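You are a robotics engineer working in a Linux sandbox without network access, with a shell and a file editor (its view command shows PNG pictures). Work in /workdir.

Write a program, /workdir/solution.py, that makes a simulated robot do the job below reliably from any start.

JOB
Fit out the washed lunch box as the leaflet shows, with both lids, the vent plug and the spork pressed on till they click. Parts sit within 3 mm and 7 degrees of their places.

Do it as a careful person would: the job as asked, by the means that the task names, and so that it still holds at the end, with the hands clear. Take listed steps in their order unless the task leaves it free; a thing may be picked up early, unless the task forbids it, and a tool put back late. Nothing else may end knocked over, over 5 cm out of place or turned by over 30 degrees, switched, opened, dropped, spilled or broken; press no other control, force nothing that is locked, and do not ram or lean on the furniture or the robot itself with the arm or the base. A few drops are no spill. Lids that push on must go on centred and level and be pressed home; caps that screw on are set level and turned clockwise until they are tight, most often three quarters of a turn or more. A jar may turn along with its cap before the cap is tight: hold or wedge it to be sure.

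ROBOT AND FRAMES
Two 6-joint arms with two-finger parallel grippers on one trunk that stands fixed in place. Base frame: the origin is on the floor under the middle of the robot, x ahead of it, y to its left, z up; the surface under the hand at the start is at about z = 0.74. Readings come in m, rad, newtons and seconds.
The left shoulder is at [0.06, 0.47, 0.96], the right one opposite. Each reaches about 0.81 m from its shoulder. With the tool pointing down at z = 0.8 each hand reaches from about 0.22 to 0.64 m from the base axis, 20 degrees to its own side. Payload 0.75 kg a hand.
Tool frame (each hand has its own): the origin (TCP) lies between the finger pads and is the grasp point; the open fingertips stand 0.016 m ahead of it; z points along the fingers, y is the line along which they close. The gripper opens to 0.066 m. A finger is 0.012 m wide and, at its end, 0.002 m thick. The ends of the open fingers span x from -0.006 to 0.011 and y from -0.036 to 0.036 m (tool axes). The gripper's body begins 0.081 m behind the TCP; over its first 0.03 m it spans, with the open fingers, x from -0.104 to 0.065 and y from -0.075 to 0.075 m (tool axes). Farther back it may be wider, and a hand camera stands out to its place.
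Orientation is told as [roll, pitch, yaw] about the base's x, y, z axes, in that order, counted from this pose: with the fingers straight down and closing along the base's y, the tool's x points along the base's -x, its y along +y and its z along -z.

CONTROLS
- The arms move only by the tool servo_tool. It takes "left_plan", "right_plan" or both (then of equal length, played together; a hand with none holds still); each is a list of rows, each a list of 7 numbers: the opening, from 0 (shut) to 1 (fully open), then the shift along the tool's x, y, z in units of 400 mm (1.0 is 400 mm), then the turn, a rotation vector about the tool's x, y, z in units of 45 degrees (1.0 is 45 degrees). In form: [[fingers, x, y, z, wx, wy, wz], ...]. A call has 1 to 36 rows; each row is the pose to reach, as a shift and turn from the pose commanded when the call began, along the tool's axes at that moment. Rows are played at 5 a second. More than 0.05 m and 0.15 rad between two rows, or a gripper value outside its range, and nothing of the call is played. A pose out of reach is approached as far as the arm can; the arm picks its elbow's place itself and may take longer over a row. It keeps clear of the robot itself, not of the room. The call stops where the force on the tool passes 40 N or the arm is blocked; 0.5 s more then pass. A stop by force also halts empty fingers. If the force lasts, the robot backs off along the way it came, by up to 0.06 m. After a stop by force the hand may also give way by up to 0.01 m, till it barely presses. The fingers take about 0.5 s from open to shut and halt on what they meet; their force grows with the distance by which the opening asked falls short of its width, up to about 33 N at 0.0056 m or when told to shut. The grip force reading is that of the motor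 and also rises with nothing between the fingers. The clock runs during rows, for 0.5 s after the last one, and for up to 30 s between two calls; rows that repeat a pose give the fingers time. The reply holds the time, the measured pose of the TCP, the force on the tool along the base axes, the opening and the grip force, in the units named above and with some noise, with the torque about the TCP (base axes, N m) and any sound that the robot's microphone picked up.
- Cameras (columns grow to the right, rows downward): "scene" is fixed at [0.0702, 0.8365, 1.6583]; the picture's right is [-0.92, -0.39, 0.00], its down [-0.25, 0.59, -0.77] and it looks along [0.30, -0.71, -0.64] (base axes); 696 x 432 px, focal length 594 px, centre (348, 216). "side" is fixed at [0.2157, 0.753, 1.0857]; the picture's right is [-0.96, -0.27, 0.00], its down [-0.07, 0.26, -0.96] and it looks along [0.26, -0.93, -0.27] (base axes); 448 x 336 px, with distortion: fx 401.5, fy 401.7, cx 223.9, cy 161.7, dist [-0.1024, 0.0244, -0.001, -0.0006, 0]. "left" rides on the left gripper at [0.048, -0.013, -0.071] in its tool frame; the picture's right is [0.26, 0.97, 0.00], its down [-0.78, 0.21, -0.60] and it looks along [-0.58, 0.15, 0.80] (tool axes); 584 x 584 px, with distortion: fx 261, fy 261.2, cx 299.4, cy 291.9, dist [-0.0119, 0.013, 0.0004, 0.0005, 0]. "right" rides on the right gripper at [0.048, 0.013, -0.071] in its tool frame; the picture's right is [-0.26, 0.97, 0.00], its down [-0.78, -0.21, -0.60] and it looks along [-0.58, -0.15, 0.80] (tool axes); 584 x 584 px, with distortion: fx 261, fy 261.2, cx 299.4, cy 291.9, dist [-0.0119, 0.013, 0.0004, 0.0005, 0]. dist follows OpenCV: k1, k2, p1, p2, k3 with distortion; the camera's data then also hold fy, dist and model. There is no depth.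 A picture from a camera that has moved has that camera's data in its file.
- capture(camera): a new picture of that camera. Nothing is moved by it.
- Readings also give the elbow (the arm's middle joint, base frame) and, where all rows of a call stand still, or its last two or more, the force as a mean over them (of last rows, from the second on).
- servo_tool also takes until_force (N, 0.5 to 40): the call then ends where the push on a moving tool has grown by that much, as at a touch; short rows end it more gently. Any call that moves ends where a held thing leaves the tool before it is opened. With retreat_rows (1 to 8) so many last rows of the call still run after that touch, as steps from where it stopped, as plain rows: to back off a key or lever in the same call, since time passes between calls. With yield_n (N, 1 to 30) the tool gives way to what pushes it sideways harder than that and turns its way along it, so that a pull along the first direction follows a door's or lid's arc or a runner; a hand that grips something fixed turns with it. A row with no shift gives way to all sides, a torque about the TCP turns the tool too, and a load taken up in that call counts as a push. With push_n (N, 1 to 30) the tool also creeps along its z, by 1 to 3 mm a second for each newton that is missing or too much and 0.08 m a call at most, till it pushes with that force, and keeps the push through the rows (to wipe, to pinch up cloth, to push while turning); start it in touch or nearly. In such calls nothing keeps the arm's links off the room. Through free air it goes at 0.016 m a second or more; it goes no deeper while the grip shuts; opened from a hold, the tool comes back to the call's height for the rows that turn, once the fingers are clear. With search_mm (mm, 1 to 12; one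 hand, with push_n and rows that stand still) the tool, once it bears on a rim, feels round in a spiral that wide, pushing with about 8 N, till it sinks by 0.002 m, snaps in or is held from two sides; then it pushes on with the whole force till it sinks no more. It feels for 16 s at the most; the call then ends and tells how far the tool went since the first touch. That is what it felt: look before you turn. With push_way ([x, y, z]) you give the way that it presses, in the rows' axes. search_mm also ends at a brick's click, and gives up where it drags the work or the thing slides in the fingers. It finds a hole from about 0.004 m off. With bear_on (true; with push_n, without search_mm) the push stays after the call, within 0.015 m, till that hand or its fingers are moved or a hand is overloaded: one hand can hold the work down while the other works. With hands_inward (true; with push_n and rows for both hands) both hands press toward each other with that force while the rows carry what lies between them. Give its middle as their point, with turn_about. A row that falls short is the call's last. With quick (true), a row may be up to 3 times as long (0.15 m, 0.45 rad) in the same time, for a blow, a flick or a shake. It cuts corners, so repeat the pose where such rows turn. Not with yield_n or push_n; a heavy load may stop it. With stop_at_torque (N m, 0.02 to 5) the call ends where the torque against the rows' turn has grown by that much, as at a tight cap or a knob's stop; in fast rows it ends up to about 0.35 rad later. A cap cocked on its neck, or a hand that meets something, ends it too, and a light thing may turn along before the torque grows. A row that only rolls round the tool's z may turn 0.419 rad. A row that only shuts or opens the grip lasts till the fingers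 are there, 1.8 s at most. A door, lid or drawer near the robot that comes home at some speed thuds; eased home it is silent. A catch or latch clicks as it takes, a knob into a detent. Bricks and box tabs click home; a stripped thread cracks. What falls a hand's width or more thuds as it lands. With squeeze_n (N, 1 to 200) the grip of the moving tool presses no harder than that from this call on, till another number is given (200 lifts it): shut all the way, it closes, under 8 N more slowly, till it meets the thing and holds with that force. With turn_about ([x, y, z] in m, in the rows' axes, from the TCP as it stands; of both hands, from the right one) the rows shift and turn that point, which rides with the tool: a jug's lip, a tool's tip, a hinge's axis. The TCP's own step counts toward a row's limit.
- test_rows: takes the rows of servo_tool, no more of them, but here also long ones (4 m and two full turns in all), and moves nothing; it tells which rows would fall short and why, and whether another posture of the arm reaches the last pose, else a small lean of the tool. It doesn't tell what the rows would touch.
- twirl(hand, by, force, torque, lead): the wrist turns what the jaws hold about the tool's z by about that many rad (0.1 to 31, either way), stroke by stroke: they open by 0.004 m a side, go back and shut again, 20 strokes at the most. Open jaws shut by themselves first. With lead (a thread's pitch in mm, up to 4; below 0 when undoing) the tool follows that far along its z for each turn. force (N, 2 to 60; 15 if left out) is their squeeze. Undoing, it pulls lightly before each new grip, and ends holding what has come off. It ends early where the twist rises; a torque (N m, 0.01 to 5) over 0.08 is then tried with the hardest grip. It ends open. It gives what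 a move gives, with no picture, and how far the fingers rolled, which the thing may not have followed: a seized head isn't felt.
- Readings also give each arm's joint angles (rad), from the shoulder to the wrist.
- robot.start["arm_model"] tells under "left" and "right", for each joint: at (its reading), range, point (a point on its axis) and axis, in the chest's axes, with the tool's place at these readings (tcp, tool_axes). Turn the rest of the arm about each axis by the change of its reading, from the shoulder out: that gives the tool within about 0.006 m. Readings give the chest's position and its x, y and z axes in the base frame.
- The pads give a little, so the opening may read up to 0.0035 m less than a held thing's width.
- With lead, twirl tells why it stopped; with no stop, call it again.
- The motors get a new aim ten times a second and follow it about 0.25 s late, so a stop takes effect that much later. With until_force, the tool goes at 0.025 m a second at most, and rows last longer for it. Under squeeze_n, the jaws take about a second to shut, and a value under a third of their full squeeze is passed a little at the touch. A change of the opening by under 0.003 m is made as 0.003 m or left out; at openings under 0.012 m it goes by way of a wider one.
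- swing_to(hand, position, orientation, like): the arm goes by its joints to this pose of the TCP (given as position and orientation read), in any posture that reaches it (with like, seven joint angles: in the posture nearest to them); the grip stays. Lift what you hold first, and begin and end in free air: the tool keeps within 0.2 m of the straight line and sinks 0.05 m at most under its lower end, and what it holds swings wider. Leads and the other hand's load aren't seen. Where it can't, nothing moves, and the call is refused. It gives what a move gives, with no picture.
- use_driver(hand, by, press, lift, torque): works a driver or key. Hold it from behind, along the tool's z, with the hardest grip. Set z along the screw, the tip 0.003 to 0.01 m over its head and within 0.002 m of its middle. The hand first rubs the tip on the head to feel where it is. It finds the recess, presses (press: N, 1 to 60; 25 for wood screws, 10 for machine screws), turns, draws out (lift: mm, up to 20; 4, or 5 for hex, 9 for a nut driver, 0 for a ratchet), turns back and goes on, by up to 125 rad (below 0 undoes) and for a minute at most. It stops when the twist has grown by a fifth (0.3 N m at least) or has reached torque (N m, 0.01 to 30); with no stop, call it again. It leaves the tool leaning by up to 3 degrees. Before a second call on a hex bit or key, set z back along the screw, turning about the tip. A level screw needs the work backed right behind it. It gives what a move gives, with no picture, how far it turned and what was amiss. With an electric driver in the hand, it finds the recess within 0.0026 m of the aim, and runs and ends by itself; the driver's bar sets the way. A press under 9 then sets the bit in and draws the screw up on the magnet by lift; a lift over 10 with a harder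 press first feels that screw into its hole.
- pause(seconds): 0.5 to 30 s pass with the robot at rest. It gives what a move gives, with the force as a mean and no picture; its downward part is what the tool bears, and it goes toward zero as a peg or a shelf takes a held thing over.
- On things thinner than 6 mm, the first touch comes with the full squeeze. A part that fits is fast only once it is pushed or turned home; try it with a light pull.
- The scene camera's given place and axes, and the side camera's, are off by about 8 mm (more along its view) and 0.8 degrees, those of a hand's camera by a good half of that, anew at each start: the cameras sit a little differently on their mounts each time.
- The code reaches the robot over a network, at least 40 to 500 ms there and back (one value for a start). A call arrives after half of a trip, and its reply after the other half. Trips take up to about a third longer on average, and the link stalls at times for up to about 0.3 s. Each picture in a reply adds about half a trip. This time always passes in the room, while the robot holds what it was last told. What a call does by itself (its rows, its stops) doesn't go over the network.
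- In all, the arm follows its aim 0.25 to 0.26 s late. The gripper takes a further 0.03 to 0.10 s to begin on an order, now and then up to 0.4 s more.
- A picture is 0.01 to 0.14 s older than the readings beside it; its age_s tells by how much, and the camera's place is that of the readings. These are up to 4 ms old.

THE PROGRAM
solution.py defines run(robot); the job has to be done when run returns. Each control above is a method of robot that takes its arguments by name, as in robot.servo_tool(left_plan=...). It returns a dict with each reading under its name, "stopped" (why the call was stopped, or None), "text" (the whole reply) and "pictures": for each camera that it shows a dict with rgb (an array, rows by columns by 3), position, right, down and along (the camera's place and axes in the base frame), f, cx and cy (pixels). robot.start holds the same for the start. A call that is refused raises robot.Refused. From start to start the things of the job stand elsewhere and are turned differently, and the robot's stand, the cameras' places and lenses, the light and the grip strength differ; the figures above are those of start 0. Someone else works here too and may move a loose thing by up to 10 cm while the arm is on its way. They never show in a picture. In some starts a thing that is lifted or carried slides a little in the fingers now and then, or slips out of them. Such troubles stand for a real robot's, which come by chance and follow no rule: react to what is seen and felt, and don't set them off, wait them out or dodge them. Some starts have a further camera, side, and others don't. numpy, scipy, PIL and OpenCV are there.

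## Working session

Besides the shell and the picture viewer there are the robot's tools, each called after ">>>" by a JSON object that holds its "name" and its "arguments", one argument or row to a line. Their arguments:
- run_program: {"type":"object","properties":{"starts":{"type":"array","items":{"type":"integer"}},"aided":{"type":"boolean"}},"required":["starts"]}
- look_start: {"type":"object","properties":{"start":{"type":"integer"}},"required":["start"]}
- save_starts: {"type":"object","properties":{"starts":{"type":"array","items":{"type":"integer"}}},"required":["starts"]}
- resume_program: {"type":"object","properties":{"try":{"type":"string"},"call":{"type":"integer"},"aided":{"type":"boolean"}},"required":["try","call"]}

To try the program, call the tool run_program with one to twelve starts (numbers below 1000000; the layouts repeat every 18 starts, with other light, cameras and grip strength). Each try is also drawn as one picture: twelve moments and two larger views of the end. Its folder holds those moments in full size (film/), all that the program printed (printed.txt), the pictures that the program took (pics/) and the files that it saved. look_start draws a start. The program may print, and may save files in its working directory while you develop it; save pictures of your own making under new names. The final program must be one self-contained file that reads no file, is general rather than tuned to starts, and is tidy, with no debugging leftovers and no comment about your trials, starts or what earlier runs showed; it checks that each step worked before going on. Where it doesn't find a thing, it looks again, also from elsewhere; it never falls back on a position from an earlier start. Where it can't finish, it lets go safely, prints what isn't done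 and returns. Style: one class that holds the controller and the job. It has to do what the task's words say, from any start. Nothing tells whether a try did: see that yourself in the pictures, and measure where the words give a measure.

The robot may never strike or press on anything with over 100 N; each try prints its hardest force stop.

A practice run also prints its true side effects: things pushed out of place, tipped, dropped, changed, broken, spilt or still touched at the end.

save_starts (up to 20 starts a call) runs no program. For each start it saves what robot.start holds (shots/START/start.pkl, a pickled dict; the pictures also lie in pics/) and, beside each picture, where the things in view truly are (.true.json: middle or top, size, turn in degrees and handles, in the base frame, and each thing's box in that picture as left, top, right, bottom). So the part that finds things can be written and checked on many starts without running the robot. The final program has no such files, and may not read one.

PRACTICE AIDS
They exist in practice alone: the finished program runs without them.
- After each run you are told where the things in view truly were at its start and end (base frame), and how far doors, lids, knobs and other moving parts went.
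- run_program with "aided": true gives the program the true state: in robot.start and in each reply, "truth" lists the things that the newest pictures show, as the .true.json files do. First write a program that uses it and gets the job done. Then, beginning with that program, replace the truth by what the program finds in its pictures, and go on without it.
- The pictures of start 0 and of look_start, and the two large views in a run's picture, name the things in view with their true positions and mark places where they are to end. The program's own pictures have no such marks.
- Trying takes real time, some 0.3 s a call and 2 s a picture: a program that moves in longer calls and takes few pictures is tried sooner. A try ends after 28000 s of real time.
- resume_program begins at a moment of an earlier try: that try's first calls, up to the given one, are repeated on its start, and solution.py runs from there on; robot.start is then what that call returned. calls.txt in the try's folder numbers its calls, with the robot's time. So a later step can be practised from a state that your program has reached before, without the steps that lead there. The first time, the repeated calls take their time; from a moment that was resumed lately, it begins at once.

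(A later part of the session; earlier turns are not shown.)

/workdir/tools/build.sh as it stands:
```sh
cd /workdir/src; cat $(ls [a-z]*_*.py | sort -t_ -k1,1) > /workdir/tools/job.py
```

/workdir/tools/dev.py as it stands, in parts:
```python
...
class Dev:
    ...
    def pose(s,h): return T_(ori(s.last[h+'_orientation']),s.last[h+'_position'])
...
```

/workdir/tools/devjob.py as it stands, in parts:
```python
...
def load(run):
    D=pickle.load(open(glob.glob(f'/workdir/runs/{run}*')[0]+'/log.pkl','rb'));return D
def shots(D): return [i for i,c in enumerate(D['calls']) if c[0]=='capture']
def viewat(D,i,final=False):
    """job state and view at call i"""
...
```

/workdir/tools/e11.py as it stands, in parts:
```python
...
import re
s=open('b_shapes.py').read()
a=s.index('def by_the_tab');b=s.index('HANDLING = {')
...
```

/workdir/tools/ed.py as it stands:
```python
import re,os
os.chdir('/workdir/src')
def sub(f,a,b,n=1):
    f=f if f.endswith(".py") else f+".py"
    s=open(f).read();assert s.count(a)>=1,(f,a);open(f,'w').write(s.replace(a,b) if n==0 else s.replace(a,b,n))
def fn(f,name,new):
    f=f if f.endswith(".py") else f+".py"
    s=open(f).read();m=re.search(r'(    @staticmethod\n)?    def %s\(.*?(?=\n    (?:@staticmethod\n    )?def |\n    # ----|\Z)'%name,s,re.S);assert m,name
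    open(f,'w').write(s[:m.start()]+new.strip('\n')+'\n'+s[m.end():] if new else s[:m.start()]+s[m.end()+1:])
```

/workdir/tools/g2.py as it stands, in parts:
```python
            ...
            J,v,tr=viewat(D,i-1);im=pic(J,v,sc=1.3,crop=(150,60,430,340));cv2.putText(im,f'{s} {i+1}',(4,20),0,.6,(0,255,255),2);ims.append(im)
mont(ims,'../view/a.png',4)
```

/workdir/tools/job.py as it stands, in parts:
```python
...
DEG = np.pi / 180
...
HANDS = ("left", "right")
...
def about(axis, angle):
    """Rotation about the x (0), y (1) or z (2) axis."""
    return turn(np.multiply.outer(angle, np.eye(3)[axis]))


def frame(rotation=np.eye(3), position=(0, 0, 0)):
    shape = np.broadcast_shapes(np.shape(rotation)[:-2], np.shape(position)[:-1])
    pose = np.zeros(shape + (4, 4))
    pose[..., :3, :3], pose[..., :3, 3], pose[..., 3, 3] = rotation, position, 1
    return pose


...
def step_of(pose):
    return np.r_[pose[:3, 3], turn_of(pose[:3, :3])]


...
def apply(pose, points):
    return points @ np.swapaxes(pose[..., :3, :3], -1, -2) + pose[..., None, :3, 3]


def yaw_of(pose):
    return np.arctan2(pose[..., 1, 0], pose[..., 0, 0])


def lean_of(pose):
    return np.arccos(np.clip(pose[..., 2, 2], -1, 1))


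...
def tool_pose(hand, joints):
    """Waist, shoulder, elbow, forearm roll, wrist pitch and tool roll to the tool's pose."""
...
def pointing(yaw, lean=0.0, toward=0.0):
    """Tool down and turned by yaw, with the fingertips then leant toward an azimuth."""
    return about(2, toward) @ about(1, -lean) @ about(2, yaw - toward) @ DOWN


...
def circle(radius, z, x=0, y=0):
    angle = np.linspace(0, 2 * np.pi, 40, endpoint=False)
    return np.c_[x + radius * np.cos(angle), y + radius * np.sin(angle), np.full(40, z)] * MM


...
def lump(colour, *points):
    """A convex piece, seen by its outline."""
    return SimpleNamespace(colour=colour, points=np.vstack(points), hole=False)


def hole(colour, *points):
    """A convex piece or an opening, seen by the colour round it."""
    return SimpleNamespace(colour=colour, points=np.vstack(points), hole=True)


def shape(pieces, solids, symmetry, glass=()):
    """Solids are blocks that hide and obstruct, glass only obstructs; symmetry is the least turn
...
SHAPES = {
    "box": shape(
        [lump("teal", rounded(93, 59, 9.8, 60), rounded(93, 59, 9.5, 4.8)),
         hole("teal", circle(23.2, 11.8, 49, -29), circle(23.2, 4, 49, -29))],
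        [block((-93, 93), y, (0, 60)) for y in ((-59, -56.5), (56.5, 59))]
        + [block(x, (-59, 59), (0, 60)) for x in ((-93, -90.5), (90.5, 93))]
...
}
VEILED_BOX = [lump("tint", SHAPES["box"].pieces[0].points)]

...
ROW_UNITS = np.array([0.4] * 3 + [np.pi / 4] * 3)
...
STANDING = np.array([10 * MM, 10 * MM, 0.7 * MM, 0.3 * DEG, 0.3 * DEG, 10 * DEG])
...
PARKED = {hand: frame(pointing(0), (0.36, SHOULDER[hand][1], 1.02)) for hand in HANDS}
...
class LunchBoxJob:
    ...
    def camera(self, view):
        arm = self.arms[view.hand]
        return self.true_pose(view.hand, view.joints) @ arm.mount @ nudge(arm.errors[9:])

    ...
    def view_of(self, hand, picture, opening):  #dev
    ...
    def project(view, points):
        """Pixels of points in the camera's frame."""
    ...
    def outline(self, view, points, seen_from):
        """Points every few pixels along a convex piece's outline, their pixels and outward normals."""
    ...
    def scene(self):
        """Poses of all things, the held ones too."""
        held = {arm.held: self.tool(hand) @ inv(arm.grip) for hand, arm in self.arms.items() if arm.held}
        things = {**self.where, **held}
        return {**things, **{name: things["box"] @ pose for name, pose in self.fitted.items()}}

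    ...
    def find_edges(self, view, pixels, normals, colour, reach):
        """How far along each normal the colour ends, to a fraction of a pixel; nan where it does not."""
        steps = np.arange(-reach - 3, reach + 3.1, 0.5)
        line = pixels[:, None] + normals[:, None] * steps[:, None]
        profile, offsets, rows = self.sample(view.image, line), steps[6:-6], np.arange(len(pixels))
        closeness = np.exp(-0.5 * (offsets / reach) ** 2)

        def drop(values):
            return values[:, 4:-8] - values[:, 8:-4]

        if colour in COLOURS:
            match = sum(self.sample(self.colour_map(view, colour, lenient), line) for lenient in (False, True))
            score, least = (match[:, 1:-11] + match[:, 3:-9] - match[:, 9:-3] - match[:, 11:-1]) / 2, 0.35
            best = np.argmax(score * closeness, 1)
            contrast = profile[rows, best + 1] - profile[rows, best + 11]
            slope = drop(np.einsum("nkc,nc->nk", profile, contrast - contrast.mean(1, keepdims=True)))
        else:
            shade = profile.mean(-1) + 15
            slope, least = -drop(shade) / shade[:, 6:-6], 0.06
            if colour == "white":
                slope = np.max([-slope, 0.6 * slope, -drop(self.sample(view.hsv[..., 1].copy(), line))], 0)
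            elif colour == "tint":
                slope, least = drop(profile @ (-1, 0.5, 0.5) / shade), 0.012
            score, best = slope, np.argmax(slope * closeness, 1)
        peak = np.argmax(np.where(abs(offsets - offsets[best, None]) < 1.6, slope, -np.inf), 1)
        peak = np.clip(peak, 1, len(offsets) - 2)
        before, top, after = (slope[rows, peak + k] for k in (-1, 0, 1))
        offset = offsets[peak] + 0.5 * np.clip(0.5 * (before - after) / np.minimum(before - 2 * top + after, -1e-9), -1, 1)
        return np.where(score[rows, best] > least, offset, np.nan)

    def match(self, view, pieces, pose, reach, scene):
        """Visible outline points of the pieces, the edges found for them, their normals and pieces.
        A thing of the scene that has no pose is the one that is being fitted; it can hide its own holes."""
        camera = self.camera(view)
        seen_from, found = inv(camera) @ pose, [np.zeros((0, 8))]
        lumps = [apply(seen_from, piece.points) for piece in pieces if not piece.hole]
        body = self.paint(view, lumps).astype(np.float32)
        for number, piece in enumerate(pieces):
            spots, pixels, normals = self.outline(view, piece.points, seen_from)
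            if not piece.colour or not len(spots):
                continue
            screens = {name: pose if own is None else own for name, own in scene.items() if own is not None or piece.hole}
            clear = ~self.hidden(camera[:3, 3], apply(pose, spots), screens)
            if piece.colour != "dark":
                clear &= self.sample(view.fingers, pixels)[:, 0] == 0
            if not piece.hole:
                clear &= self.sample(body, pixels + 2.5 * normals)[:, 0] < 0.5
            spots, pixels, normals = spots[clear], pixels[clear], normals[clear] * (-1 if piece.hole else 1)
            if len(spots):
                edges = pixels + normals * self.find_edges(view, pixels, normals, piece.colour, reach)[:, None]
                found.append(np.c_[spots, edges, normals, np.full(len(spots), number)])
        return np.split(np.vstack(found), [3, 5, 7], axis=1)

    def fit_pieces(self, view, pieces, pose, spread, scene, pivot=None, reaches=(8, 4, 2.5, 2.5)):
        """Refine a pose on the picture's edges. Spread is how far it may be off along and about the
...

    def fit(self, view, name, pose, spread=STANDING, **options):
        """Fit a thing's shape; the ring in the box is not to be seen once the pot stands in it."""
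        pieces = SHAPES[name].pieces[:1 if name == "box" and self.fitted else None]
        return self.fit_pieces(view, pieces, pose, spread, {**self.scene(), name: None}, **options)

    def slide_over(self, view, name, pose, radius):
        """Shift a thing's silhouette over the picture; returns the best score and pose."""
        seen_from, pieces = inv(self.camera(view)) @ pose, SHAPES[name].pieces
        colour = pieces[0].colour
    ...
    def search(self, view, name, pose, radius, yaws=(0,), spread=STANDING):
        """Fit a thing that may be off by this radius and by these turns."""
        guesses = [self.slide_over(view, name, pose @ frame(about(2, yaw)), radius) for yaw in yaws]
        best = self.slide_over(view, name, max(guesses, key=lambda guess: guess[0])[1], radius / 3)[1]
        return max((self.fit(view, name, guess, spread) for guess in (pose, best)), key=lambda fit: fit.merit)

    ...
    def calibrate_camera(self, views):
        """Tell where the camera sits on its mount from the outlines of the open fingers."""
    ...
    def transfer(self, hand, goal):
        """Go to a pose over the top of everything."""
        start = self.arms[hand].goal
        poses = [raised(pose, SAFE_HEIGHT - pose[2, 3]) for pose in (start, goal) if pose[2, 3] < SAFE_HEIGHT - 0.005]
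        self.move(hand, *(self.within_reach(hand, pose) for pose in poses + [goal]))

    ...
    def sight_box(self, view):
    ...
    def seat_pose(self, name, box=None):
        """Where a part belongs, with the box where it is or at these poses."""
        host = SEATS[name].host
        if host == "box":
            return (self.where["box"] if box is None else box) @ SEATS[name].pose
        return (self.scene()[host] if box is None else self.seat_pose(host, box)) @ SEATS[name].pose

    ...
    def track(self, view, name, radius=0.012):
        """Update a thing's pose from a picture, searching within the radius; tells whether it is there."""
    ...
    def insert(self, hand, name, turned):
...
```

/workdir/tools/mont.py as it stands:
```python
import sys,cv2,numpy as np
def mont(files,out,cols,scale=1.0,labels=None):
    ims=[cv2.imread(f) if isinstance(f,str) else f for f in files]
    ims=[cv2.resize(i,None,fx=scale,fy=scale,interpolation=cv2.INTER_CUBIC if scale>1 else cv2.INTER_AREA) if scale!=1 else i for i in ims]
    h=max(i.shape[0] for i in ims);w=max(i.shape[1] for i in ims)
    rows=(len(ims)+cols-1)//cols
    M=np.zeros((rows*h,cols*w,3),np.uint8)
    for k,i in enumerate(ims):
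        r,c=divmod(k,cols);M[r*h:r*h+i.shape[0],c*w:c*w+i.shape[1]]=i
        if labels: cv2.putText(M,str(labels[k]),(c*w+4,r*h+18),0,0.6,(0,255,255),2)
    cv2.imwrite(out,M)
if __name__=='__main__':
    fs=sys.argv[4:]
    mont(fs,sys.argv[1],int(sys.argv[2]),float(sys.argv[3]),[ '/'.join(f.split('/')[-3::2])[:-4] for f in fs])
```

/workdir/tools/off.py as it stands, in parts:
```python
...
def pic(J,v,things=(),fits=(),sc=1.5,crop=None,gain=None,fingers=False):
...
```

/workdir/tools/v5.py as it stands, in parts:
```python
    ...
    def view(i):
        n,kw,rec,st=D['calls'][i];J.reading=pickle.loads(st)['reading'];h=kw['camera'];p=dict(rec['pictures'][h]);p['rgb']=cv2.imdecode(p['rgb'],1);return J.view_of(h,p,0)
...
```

View /workdir/view/a.png

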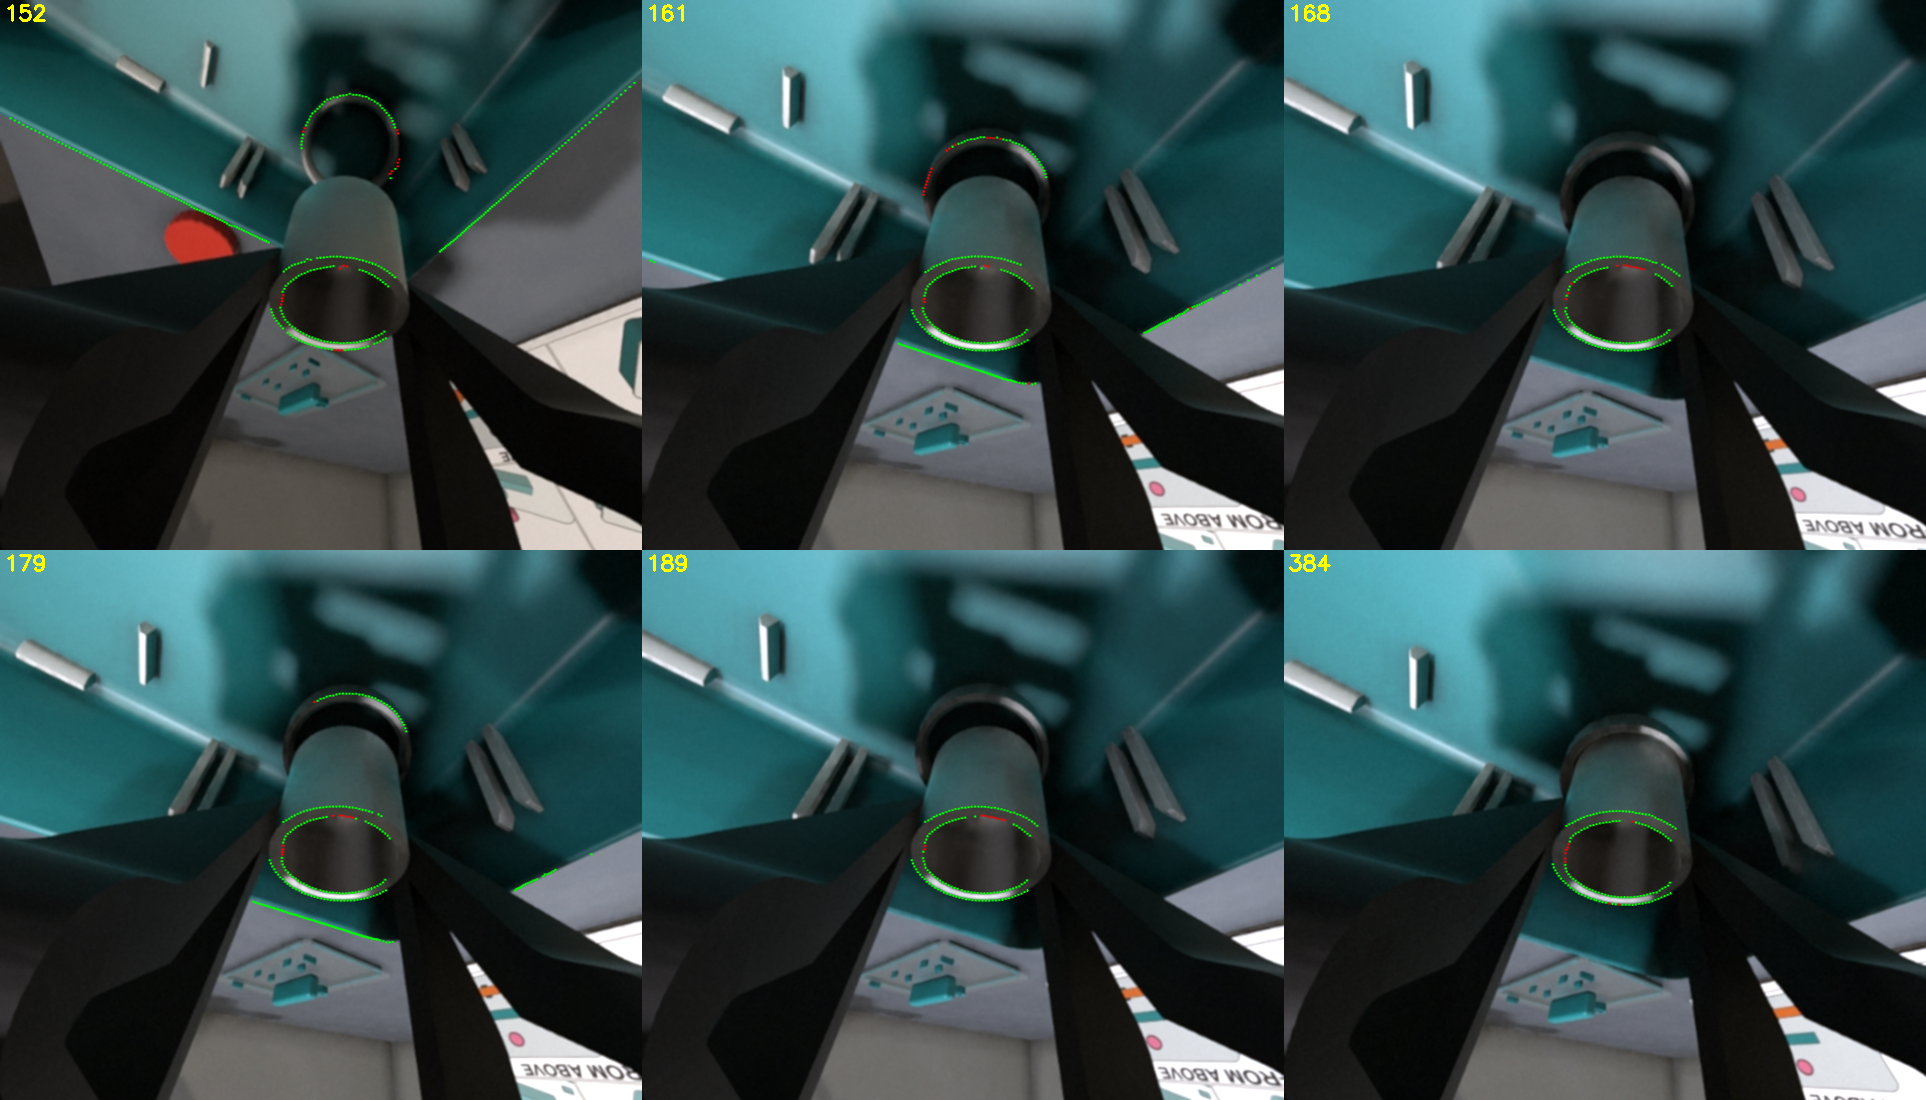

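```bash
cd /workdir; for f in runs/03[1-4]*/full.txt runs/043*/full.txt; do echo -n "$(basename $(dirname $f)): "; awk '/===== /{p=$3" "$4; sub(/ (left|right)$/,"",p)} /BLOCKED/{c[p]++} END{for(k in c) printf "%s=%d ",k,c[k]; print ""}' $f; done; awk '/^\[161\] line up/{f=1} /^\[168\] sunk/{f=0} f' runs/043_start23/full.txt; awk '/^\[273\] line up/{f=1} /^\[279\] sunk/{f=0} f' runs/043_start23/full.txt;  awk '/^\[373\] line up/{f=1} /^\[384\] sunk/{f=0} f' runs/043_start23/full.txt
```

```text
031_start13: 
032_start13: 
033_start13: 
034_start10: 
034_start11: 
034_start15: plug=1 
034_start17: long divider=6 
034_start4: 
034_start6: 
043_start21: pot=5 ice pack=1 
043_start22: spork=1 
043_start23: pot=8 
043_start24: 
043_start25: 
043_start26: 
[161] line up 16.0 [-0.1 -0.6 -0.7  0.3  0.3  0.5]
[162]   lowered 1 [-0.1 -0.5 -0.8  0.3  0.2  0.1]
[163]     down [ -2.2   1.5 -24.8   0.8   0.7   0.1] [0.2, 0.4, 0.4]
[164]     down [ -1.7   0.6 -21.    0.6   0.5  -0.4] [0.1, 0.1, 1.3]
[165]     down [ -1.2  -0.4 -17.7   0.3   0.3  -0.3] [-0.5, 0.7, 0.8]
[166]     down [ -1.6   0.3 -17.1   0.5   0.5  -0.1] [-1.0, 0.4, 4.6]
[167]     down [ -2.4   2.1 -17.    0.9   0.8  -0.1] [-0.5, 2.4, 7.9]
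[168] grip pot 137 0.86 [ 0.   0.2 -0.1  0.3 -0.1 -0.1] 0.52 
[273] line up 16.0 [-1.  -0.  -1.5  1.6  1.1 -0.2]
[274]   lowered 1 [-0.2  0.4 -1.4  1.6  1.  -0.3]
[275]     down [  0.4  -0.3 -21.9   1.4   0.9  -0.3] [-1.1, 2.8, 1.4]
[276]     down [  0.2  -0.4 -17.7   1.2   0.9   0.1] [-2.2, 3.2, 1.3]
[277]     down [ -0.3   0.9 -16.6   1.5   1.1   0.1] [-2.6, 1.9, 3.3]
[278]     down [ -1.7   2.  -16.7   1.9   1.4   0. ] [-1.0, 1.5, 7.5]
[279]   other 125 0.78 [-0.1  0.2 -0.1  0.1 -0.3 -0. ]
[279] grip pot 125 0.79 [ 0.   0.2 -0.1  0.3 -0.1 -0.1] 0.6 
[373] line up 16.0 [ 1.5 -0.3 -0.7 -0.1  0.   0.8]
[376]     down [-2.1  1.6 -1.8  0.6  0.3  0. ] [0.7, 0.2, 1.3]
[378]   lowered 5 [-0.6 -0.2 -1.4  0.1 -0.2 -0.2]
[379]     down [  0.4  -1.3 -21.6  -0.3  -0.3   0.2] [-1.9, 4.3, 0.7]
[380]     down [ -0.3  -0.4 -18.3  -0.1  -0.2   0.2] [-1.5, 1.6, 1.2]
[381]     down [ -1.1   0.6 -16.3   0.2  -0.    0.1] [-0.4, 0.2, 1.6]
[382]     down [  0.2  -0.3 -10.9  -0.3  -0.4  -0.5] [-3.3, 3.3, 1.8]
[383]     down [ -0.6   0.3 -10.6  -0.1  -0.2  -0.1] [-1.8, 3.4, 6.3]
[384] grip pot 145 0.91 [-0.   0.1  0.   0.3 -0.  -0.1] 0.36 
```

```bash
cd /workdir/tools; cat off.py | head -60; ls -la ../runs/*/log.pkl | awk '{print $5,$9}' | tail -30
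```

```text
import sys,pickle,glob,time,importlib
sys.path.insert(0,'/workdir/tools')
from job import *
from mont import mont
np.set_printoptions(precision=2,suppress=True,linewidth=200)
TN={'box':'lunch box','pot':'dressing pot','pot lid':'dressing pot lid','lid':'lunch box lid','plug':'vent plug','rack':'peg rack','rest':'spork rest'}
def tpose(truth,name):
    t=next((t for t in truth if t['name']==TN.get(name,name)),None)
    return None if t is None else level(*t['centre'][:2],t['foot_top_z'][0],t['yaw']*DEG)
def old(run):
    D=pickle.load(open(glob.glob(f'/workdir/runs/{run}*')[0]+'/log.pkl','rb'))
    return LunchBoxJob(SimpleNamespace(start=D['start'])),D['log']
def oldview(J,e): return J.view_of(e['cam'],e['pic'],e['read'][e['cam']+'_width'])
def pic(J,v,things=(),fits=(),sc=1.5,crop=None,gain=None,fingers=False):
    g=gain or min(2.2,200/np.percentile(v.image,97))
    im=cv2.resize(np.clip(v.image[...,::-1]*g,0,255).astype(np.uint8),None,fx=sc,fy=sc,interpolation=cv2.INTER_CUBIC)
    def dot(p,c,r=.8):
        if np.isfinite(p).all(): cv2.circle(im,tuple(int(x) for x in ((p+.5)*sc-.5)*16),int(16*r),c,-1,cv2.LINE_AA,4)
    for n,pose in things:
        for pc in (SHAPES[n].pieces if isinstance(n,str) else n):
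            for p in J.outline(v,pc.points,inv(J.camera(v))@pose)[1][::2]: dot(p,(255,0,255),.6)
    for f in fits:
        for p,a in zip(f.edges,f.agrees): dot(p,(0,255,0) if a else (0,0,255),.6)
    if fingers: cv2.drawContours(im,cv2.findContours(cv2.resize(v.fingers,None,fx=sc,fy=sc),0,1)[0],-1,(0,255,255),1)
    if crop: im=im[max(0,int(crop[1]*sc)):int(crop[3]*sc),max(0,int(crop[0]*sc)):int(crop[2]*sc)]
    return im
def ss(s): return np.r_[s[:3]/MM,s[3:]/DEG]
def calib_old(run,h,idx,truthcal=True):
    J,L=old(run);J.calibrate_camera([oldview(J,L[i]) for i in idx][:3])
    for rep in range(2):
        J.sightings=[]
        for i in idx:
            v=oldview(J,L[i]);f=J.search(v,'box',tpose(L[i]['truth'],'box'),.04,spread=LOOSE);J.note_box(v,f);J.calibrate()
    return J,L
def ortho(J,views,poses,o,u,w,ur,wr,res=6,gain=1.5,grid=10):
    a=np.arange(ur[0],ur[1],1/res)+.5/res;b=np.arange(wr[1],wr[0],-1/res)-.5/res
    X=(np.array(o,float)+a[None,:,None]*np.array(u,float)+b[:,None,None]*np.array(w,float))/1000;st=[]
    for v,P in zip(views,poses):
        uv=J.project(v,apply(inv(J.camera(v))@P,X));im=J.sample(v.image,uv)[...,::-1].copy()
        im[~((uv>0).all(-1)&(uv<583).all(-1)&(J.sample(v.fingers,uv)==0))]=np.nan;st.append(im)
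    import warnings;warnings.simplefilter('ignore')
    im=np.clip(np.nan_to_num(np.nanmedian(st,0))*gain,0,255).astype(np.uint8);ov=im.copy()
    for x in range(int(np.ceil(ur[0]/grid))*grid,int(ur[1])+1,grid):
        c=int((x-ur[0])*res);cv2.line(ov,(c,0),(c,im.shape[0]),(0,255,255),1)
        for m in (im,ov):cv2.putText(m,str(x),(c+2,12),0,.42,(255,255,255),1)
    for y in range(int(np.ceil(wr[0]/grid))*grid,int(wr[1])+1,grid):
        c=int((wr[1]-y)*res);cv2.line(ov,(0,c),(im.shape[1],c),(0,255,255),1)
        for m in (im,ov):cv2.putText(m,str(y),(2,c-2),0,.42,(255,255,255),1)
    return cv2.addWeighted(im,.72,ov,.28,0)
3568606 ../runs/011_start4/log.pkl
24593429 ../runs/012_start15/log.pkl
36780235 ../runs/013_start15/log.pkl
34371995 ../runs/014_start15/log.pkl
27391799 ../runs/015_start15/log.pkl
29636575 ../runs/016_start15/log.pkl
31230665 ../runs/017_start15/log.pkl
40750002 ../runs/018_start15/log.pkl
40074029 ../runs/019_start15/log.pkl
36154656 ../runs/020_start1/log.pkl
36055717 ../runs/020_start3/log.pkl
24154022 ../runs/021_start6/log.pkl
26180741 ../runs/036_start11/log.pkl
31868247 ../runs/036_start13/log.pkl
25949515 ../runs/036_start15/log.pkl
20280711 ../runs/036_start4/log.pkl
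21766276 ../runs/036_start6/log.pkl
34194434 ../runs/036_start9/log.pkl
11155388 ../runs/037_start15/log.pkl
20318079 ../runs/038_start13/log.pkl
23981084 ../runs/039_start4/log.pkl
17450355 ../runs/040_start9/log.pkl
18277451 ../runs/041_start15/log.pkl
51343066 ../runs/042_start4/log.pkl
72229827 ../runs/043_start21/log.pkl
56436772 ../runs/043_start22/log.pkl
72888571 ../runs/043_start23/log.pkl
53049061 ../runs/043_start24/log.pkl
59308045 ../runs/043_start25/log.pkl
69159063 ../runs/043_start26/log.pkl
```

```bash
cd /workdir/tools; cat > h1.py <<'E'
"""collect the looks at which the pot is held low over its ring"""
from devjob import *
import os
out=pickle.load(open('ring.pkl','rb')) if os.path.exists('ring.pkl') else {}
for r in sys.argv[1:]:
  for d in sorted(glob.glob(f'../runs/{r}*/log.pkl')):
    run=d.split('/')[-2];D=load(run);n=0
    for i in shots(D):
        st=pickle.loads(D['calls'][i][3])
        if not isinstance(st,dict) or not any(a.held=='pot' for a in st['arms'].values()): continue
        J,v,tr=viewat(D,i);h=(J.scene()['pot']-J.seat_pose('pot'))[2,3]
        if norm((J.scene()['pot']-J.seat_pose('pot'))[:2,3])<.01 and .0125<h<.022:
            out[run,i+1]=dict(start=D['start'],calls=[D['calls'][i]],arms=D['arms']);n+=1
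            if n==2:break
pickle.dump(out,open('ring.pkl','wb'));print(list(out))
E
python h1.py 043 020 021 019
cat > h2.py <<'E'
from devjob import *
R=pickle.load(open('ring.pkl','rb'));ims=[];seen=set()
for (run,i),D in R.items():
    if run in seen: continue
    seen.add(run)
    J,v,tr=viewat(D,0);J.robot=SimpleNamespace(calls=[0]*i);before=J.where['box'];J.track(v,'box',0)
    P=J.where['box'];c=J.project(v,apply(inv(J.camera(v))@P,np.array([[49,-29,12.]])*MM))[0]
    pcs=[hole('w',circle(r,11.8,49,-29)) for r in (23.2,20.2)]
    im=pic(J,v,things=[(pcs,P)],sc=3.4,crop=(c[0]-75,c[1]-65,c[0]+75,c[1]+45),gain=200/np.percentile(v.image[int(c[1]-65):int(c[1]+45),int(c[0]-75):int(c[0]+75)],98));cv2.putText(im,f'{run} {i}',(4,20),0,.6,(0,255,255),2);ims.append(im)
mont(ims,'../view/a.png',3)
E
python h2.py
```

```text
[('043_start21', 145), ('043_start21', 165), ('043_start22', 113), ('043_start23', 161), ('043_start23', 179), ('043_start24', 155), ('043_start25', 143), ('043_start26', 223), ('020_start3', 140)]
[145] track box 126 0.98 [ 0.8 -0.8  0.5  0.4  0.3  0. ] [0.1 0.2 0.2 0.3 0.2 0.3] -0.17 
[113] track box 126 0.98 [-0.6  0.7  0.3  0.2  0.4 -0.1] [0.1 0.2 0.2 0.3 0.2 0.3] 0.12 
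[161] track box 147 0.88 [ 0.5 -1.   0.6  0.2  0.   0.4] [0.2 0.3 0.1 0.2 0.2 0.3] -0.32 
[155] track box 206 0.9 [-0.3 -0.6  0.1  0.3  0.1  0.2] [0.1 0.2 0.1 0.3 0.2 0.3] 0.05 
[143] track box 222 0.98 [-0.1 -0.2  0.5  0.2 -0.1  0.1] [0.1 0.1 0.3 0.1 0.1 0. ] -0.07 
[223] track box 217 0.95 [ 0.1  0.5 -0.3  0.2 -0.2 -0. ] [0.1 0.1 0.2 0.1 0.1 0. ] -0.0 
[140] track box 112 0.85 [-0.7 -1.1  1.3  0.5  0.   0.5] [0.1 0.2 0.2 0.3 0.2 0.3] 0.15 
```

View /workdir/view/a.png

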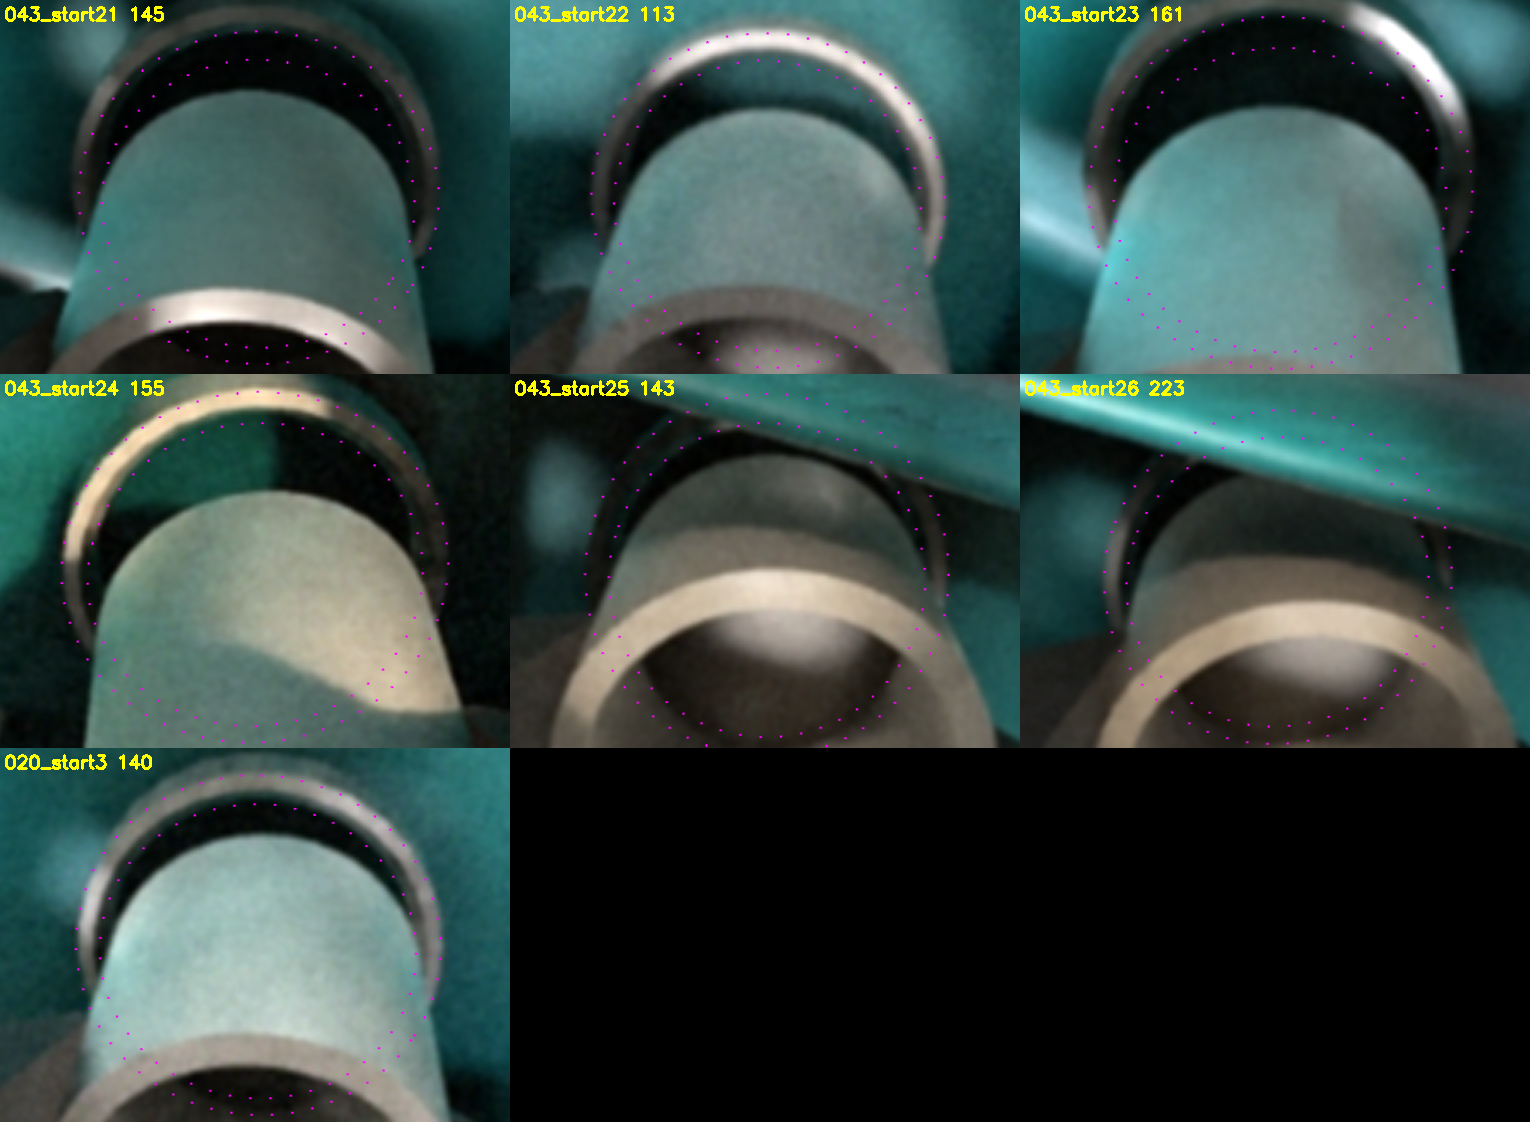

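```bash
cd /workdir/tools; cp job.py job_043.py; cat > e21.py <<'E'
from ed import *
sub('a_head','''    return SimpleNamespace(colour=colour, points=np.vstack(points), hole=False)


def hole(colour, *points):
    """A convex piece or an opening, seen by the colour round it."""
    return SimpleNamespace(colour=colour, points=np.vstack(points), hole=True)
''','''    return SimpleNamespace(colour=colour, points=np.vstack(points), inner=False, facing=1)


def inlay(colour, *points):
    """A convex piece that is seen within the thing's outline."""
    return SimpleNamespace(colour=colour, points=np.vstack(points), inner=True, facing=1)


def hole(colour, *points):
    """An opening, seen by the colour round it."""
    return SimpleNamespace(colour=colour, points=np.vstack(points), inner=True, facing=-1)
''')
sub('c_core','(-1 if piece.hole else 1)','piece.facing')
sub('c_core','piece.hole','piece.inner',0)
sub('c_core','it can hide its own holes','it can hide its inner pieces')
sub('b_shapes','''hole("teal", circle(23.2, 11.8, 49, -29), circle(23.2, 4, 49, -29))],''','''inlay("grey", circle(23.2, 11.8, 49, -29)), hole("grey", circle(21.2, 11.8, 49, -29))],''')
sub('c_core','''            elif colour == "tint":''','''            elif colour == "grey":
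                slope, least = drop(profile[..., 0]) / (profile[:, 6:-6, 0] + 8), 0.12
            elif colour == "tint":''')
E
python e21.py; sh build.sh; sed -i "s/for r in (23.2,20.2)/for r in (23.2,21.2)/; s/things=\[(pcs,P)\]/things=[(pcs,P)],fits=[J.fit(v,'box',P,UNMOVED)]/" h2.py; python h2.py
```

```text
[145] track box 166 0.91 [-0.9  1.8  2.   0.2  0.   0.3] [0.1 0.2 0.2 0.3 0.2 0.3] 0.01 
[113] track box 151 0.98 [-0.7  0.8  0.2  0.3  0.2  0. ] [0.1 0.2 0.2 0.3 0.2 0.3] 0.58 
[161] track box 191 0.87 [-1.2  1.3  1.4  0.   0.   0.4] [0.1 0.3 0.1 0.2 0.2 0.3] 0.74 
[155] track box 239 0.94 [-0.4 -0.2  0.1  0.3  0.1  0.1] [0.1 0.2 0.1 0.2 0.1 0.3] 0.4 
[143] track box 222 0.98 [-0.1 -0.2  0.5  0.2 -0.1  0.1] [0.1 0.1 0.3 0.1 0.1 0. ] -0.07 
[223] track box 219 0.97 [ 0.2  0.5 -0.4  0.3 -0.2 -0. ] [0.1 0.1 0.2 0.1 0.1 0. ] 0.05 
[140] track box 134 0.92 [-0.7 -1.2  1.   0.4 -0.1  0.7] [0.1 0.2 0.2 0.3 0.2 0.3] 0.61 
```

View /workdir/view/a.png

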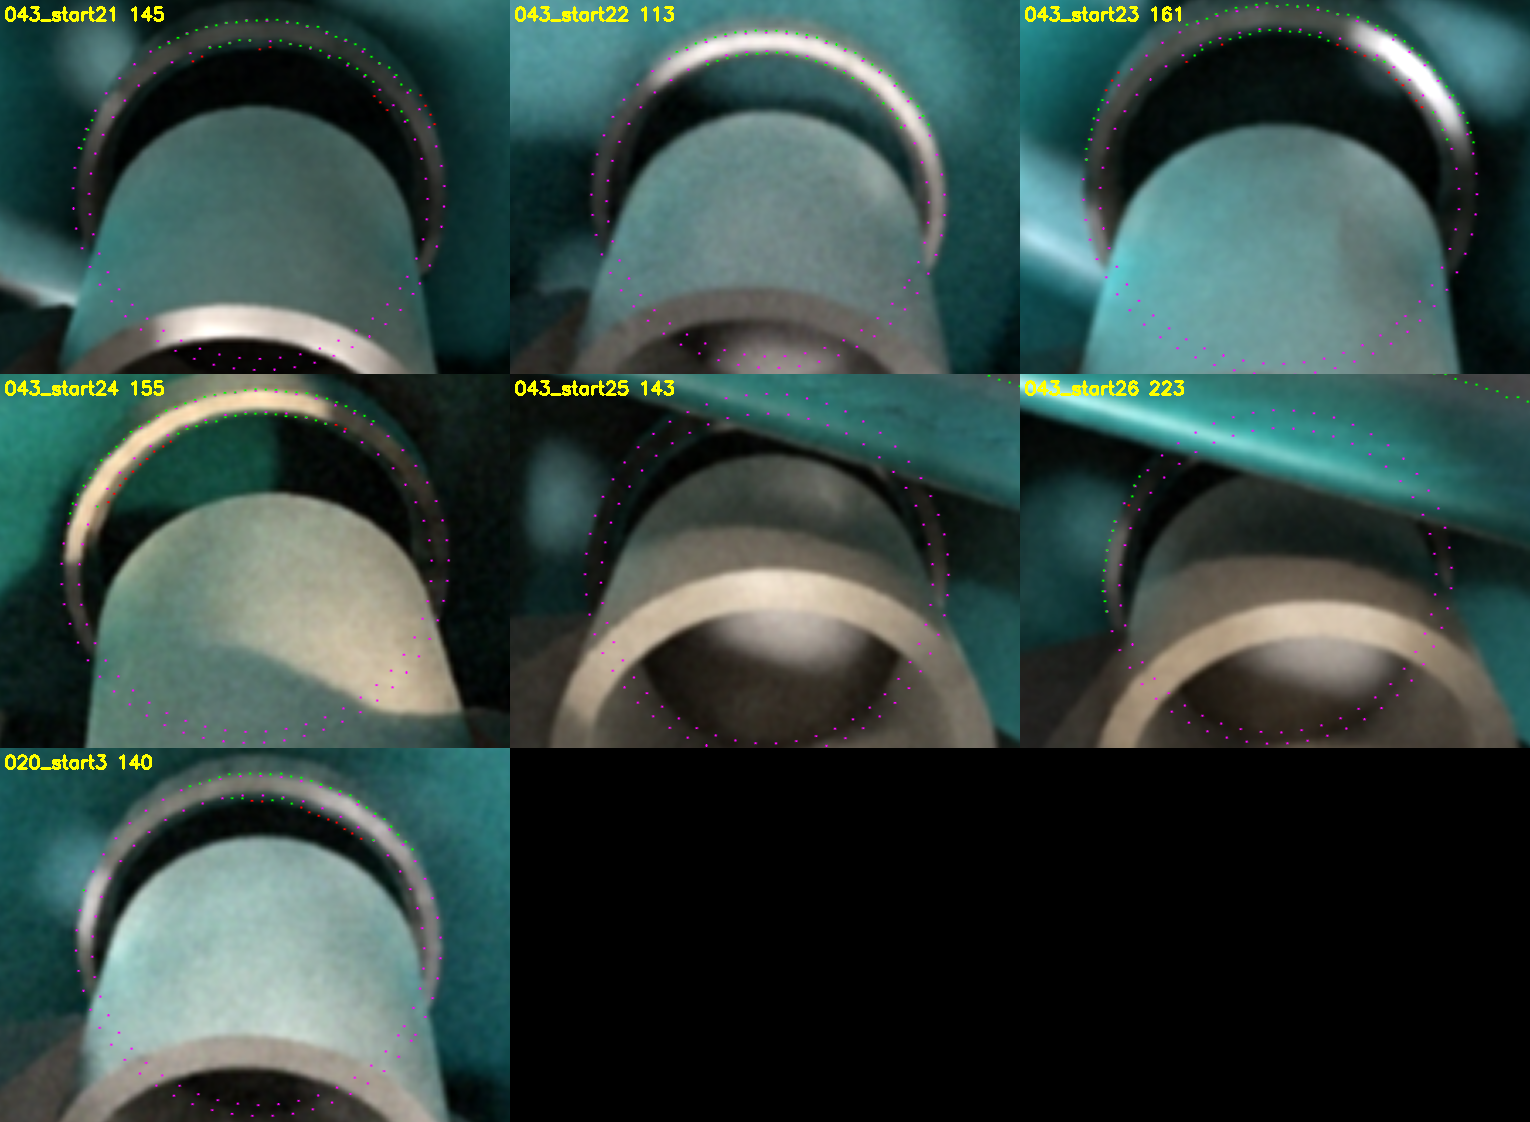

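```bash
cd /workdir/tools; sed -i 's/circle(21.2, 11.8/circle(20.9, 11.8/' ../src/b_shapes.py; sh build.sh; cat > h3.py <<'E'
"""replay the calibration"""
import sys,pickle,glob,importlib,numpy as np,cv2
from types import SimpleNamespace
from multiprocessing import Pool
def one(a):
    mod,run=a;M=importlib.import_module(mod)
    D=pickle.load(open(f'../runs/{run}/log.pkl','rb'));J=M.LunchBoxJob(SimpleNamespace(start=D['start']));J.robot=SimpleNamespace(calls=[])
    views=[]
    for n,kw,rec,st in D['calls']:
        if n!='capture':
            J.reading=rec;continue
        h=kw['camera'];p=dict(rec['pictures'][h]);p['rgb']=cv2.imdecode(p['rgb'],1);J.reading=rec if h+'_width' in rec else J.reading
        views.append(J.view_of(h,p,0))
        if len(views) in (4,8): J.calibrate_camera(views[-4:])
        if len(views)==20: break
    for v in views: J.sight_box(v)
    mar=[];sup=[];P=[]
    for v in views[8:]:
        f=J.search(v,'box',J.where['box'],.04,spread=M.LOOSE);g=J.fit(v,'box',f.pose@M.frame(M.about(2,np.pi)),M.LOOSE,reaches=(3,2.5));mar.append(f.count-g.count);sup.append(f.support);P.append(f.pose)
    P=np.array(P);return '%s %s n=%d yaw %.0f margins %s support %.2f sd xyz %s tilt %.2f'%(run,mod,len(J.sightings),np.degrees(M.yaw_of(J.where['box'])),mar,np.mean(sup),(1000*np.median(abs(P[:,:3,3]-np.median(P[:,:3,3],0)),0)).round(2),np.degrees(M.lean_of(P)).mean())
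if __name__=='__main__':
    runs=[d.split('/')[-2] for r in sys.argv[1:] for d in sorted(glob.glob(f'../runs/{r}*/log.pkl'))]
    print('\n'.join(Pool(4).map(one,[(m,r) for r in runs for m in ('job_043','job')])))
E
nproc; OMP_NUM_THREADS=1 python h3.py 043 036
```

```text
2
043_start21 job_043 n=18 yaw -108 margins [39, 22, 14, 38, 33, 28, 53, 45, 31, 39, 56, 36] support 0.93 sd xyz [0.28 0.15 0.13] tilt 0.29
043_start21 job n=18 yaw -108 margins [107, 84, 79, 95, 88, 44, 107, 104, 71, 84, 114, 89] support 0.94 sd xyz [0.18 0.15 0.14] tilt 0.37
043_start22 job_043 n=18 yaw -36 margins [46, 45, 55, 50, 55, 41, 59, 57, 56, 49, 60, 23] support 0.97 sd xyz [0.07 0.23 0.19] tilt 0.35
043_start22 job n=18 yaw -36 margins [47, 58, 82, 88, 98, 40, 75, 68, 75, 67, 79, 37] support 0.91 sd xyz [0.25 0.21 0.39] tilt 0.43
043_start23 job_043 n=20 yaw -94 margins [42, 38, 23, 33, 35, 40, 58, 41, 26, 36, 37, 35] support 0.91 sd xyz [0.27 0.44 0.18] tilt 0.41
043_start23 job n=20 yaw -94 margins [98, 87, 68, 89, 84, 46, 80, 43, 64, 85, 80, 64] support 0.89 sd xyz [0.48 0.31 0.37] tilt 0.63
043_start24 job_043 n=18 yaw -93 margins [14, 28, 32, 40, 40, 25, 60, 40, 28, 42, 46, 36] support 0.94 sd xyz [0.22 0.35 0.26] tilt 0.26
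043_start24 job n=18 yaw -93 margins [41, 49, 62, 78, 76, 28, 114, 71, 61, 79, 109, 60] support 0.92 sd xyz [0.27 0.48 0.22] tilt 0.34
043_start25 job_043 n=18 yaw -155 margins [50, 30, 37, 42, 71, 32, 73, 85, 48, 56, 67, 40] support 0.94 sd xyz [0.2  0.09 0.16] tilt 0.46
043_start25 job n=18 yaw -155 margins [100, 77, 83, 57, 135, 60, 127, 140, 107, 63, 107, 89] support 0.92 sd xyz [0.16 0.19 0.38] tilt 0.52
043_start26 job_043 n=19 yaw -91 margins [42, 29, 23, 36, 35, 27, 58, 53, 28, 44, 43, 27] support 0.92 sd xyz [0.34 0.25 0.17] tilt 0.23
043_start26 job n=19 yaw -91 margins [68, 66, 67, 85, 99, 39, 94, 74, 68, 88, 100, 61] support 0.90 sd xyz [0.47 0.33 0.14] tilt 0.41
036_start11 job_043 n=19 yaw -86 margins [41, 34, 31, 35, 41, 31, 48, 44, 30, 42, 53, 32] support 0.93 sd xyz [0.15 0.15 0.26] tilt 0.23
036_start11 job n=19 yaw -86 margins [86, 65, 69, 97, 131, 47, 60, 79, 57, 87, 94, 46] support 0.91 sd xyz [0.3  0.08 0.26] tilt 0.39
036_start13 job_043 n=17 yaw -85 margins [39, 37, 30, 32, 51, 27, 71, 41, 44, 64, 40, 31] support 0.94 sd xyz [0.13 0.11 0.22] tilt 0.34
036_start13 job n=17 yaw -85 margins [69, 77, 60, 75, 79, 56, 111, 65, 59, 97, 93, 47] support 0.91 sd xyz [0.16 0.16 0.34] tilt 0.36
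036_start15 job_043 n=19 yaw 153 margins [65, 50, 37, 49, 70, 49, 60, 67, 57, 46, 38, 62] support 0.95 sd xyz [0.41 0.34 0.26] tilt 0.30
036_start15 job n=19 yaw 153 margins [126, 104, 72, 84, 120, 110, 100, 110, 121, 70, 80, 78] support 0.92 sd xyz [0.34 0.46 0.35] tilt 0.35
036_start4 job_043 n=17 yaw -36 margins [49, 49, 45, 55, 54, 39, 60, 62, 63, 47, 54, 23] support 0.97 sd xyz [0.14 0.2  0.22] tilt 0.37
036_start4 job n=17 yaw -36 margins [74, 79, 96, 95, 99, 59, 94, 84, 67, 86, 88, 43] support 0.93 sd xyz [0.18 0.23 0.38] tilt 0.38
036_start6 job_043 n=18 yaw -93 margins [25, 30, 27, 26, 37, 23, 54, 38, 29, 41, 55, 29] support 0.95 sd xyz [0.22 0.05 0.27] tilt 0.31
036_start6 job n=18 yaw -93 margins [64, 55, 69, 79, 86, 38, 103, 53, 51, 75, 82, 46] support 0.91 sd xyz [0.08 0.23 0.46] tilt 0.40
036_start9 job_043 n=17 yaw 108 margins [55, 66, 50, 49, 49, 56, 44, 72, 68, 50, 44, 52] support 0.94 sd xyz [0.13 0.26 0.24] tilt 0.36
036_start9 job n=16 yaw 108 margins [108, 111, 78, 56, 67, 98, 73, 103, 118, 73, 61, 76] support 0.90 sd xyz [0.37 0.28 0.06] tilt 0.37
```

```bash
cd /workdir/tools; cat > e22.py <<'E'
from ed import *
sub('b_shapes','''inlay("grey", circle(23.2, 11.8, 49, -29)), hole("grey", circle(20.9, 11.8, 49, -29))],''','''hole("teal", circle(23.2, 11.8, 49, -29), circle(23.2, 4, 49, -29))],''')
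sub('b_shapes','''VEILED_BOX = ''','''RING_TOP = [inlay("grey", circle(23.2, 11.8, 49, -29)), hole("grey", circle(20.9, 11.8, 49, -29))]
VEILED_BOX = ''')
fn('c_core','fit','''    def fit(self, view, name, pose, spread=STANDING, **options):
        """Fit a thing's shape. The ring in the box is fitted by its top while the pot is brought to it,
        as its wall then mirrors the floor, and is left out once the pot stands in it."""
        pieces = SHAPES[name].pieces
        if name == "box" and (self.fitted or self.arms[view.hand].held == "pot"):
            pieces = pieces[:1] + ([] if self.fitted else RING_TOP)
        return self.fit_pieces(view, pieces, pose, spread, {**self.scene(), name: None}, **options)
''')
E
python e22.py; sh build.sh; cat > ../solution.py <<'E'
import sys,re; sys.path.insert(0,'/workdir/tools')
from job import *
def run(robot):
    J=LunchBoxJob(robot);J.note=lambda *a:None
    np.set_printoptions(precision=3,suppress=True)
    for hand in HANDS: J.transfer(hand,PARKED[hand])
    h='left';out=[]
    def probe(poses):
        aim=tool_pose(h,J.arms[h].aim)
        rows=[[1,*(step_of(inv(aim)@p)/ROW_UNITS).tolist()] for p in poses]
        return robot.test_rows(left_plan=rows)['text']
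    for y in (0.0,0.14,0.3):
      for yaw,lean,toward in ((0,0,0),(90,0,0),(-90,0,0),(0,40,0),(-90,40,0),(0,40,-60),(-60,40,-60),(150,30,-30)):
        for z in (0.76,0.82,0.88):
            R=pointing(yaw*DEG,lean*DEG,toward*DEG);xs=np.arange(0.37,0.04,-0.01)
            t=probe([frame(R,(0.37,y,0.92))]+[frame(R,(x,y,z)) for x in xs])
            m=re.search(r'row (\d+): ([^;)]*)',t)
            k=int(m.group(1))-2 if m else -1
            out.append((y,yaw,lean,toward,z,xs[k] if m else None,m and m.group(2)))
            if len(out)<3: print(t[:500])
    import pickle;pickle.dump(out,open('probe.pkl','wb'))
E
```

```text
(no output)
```

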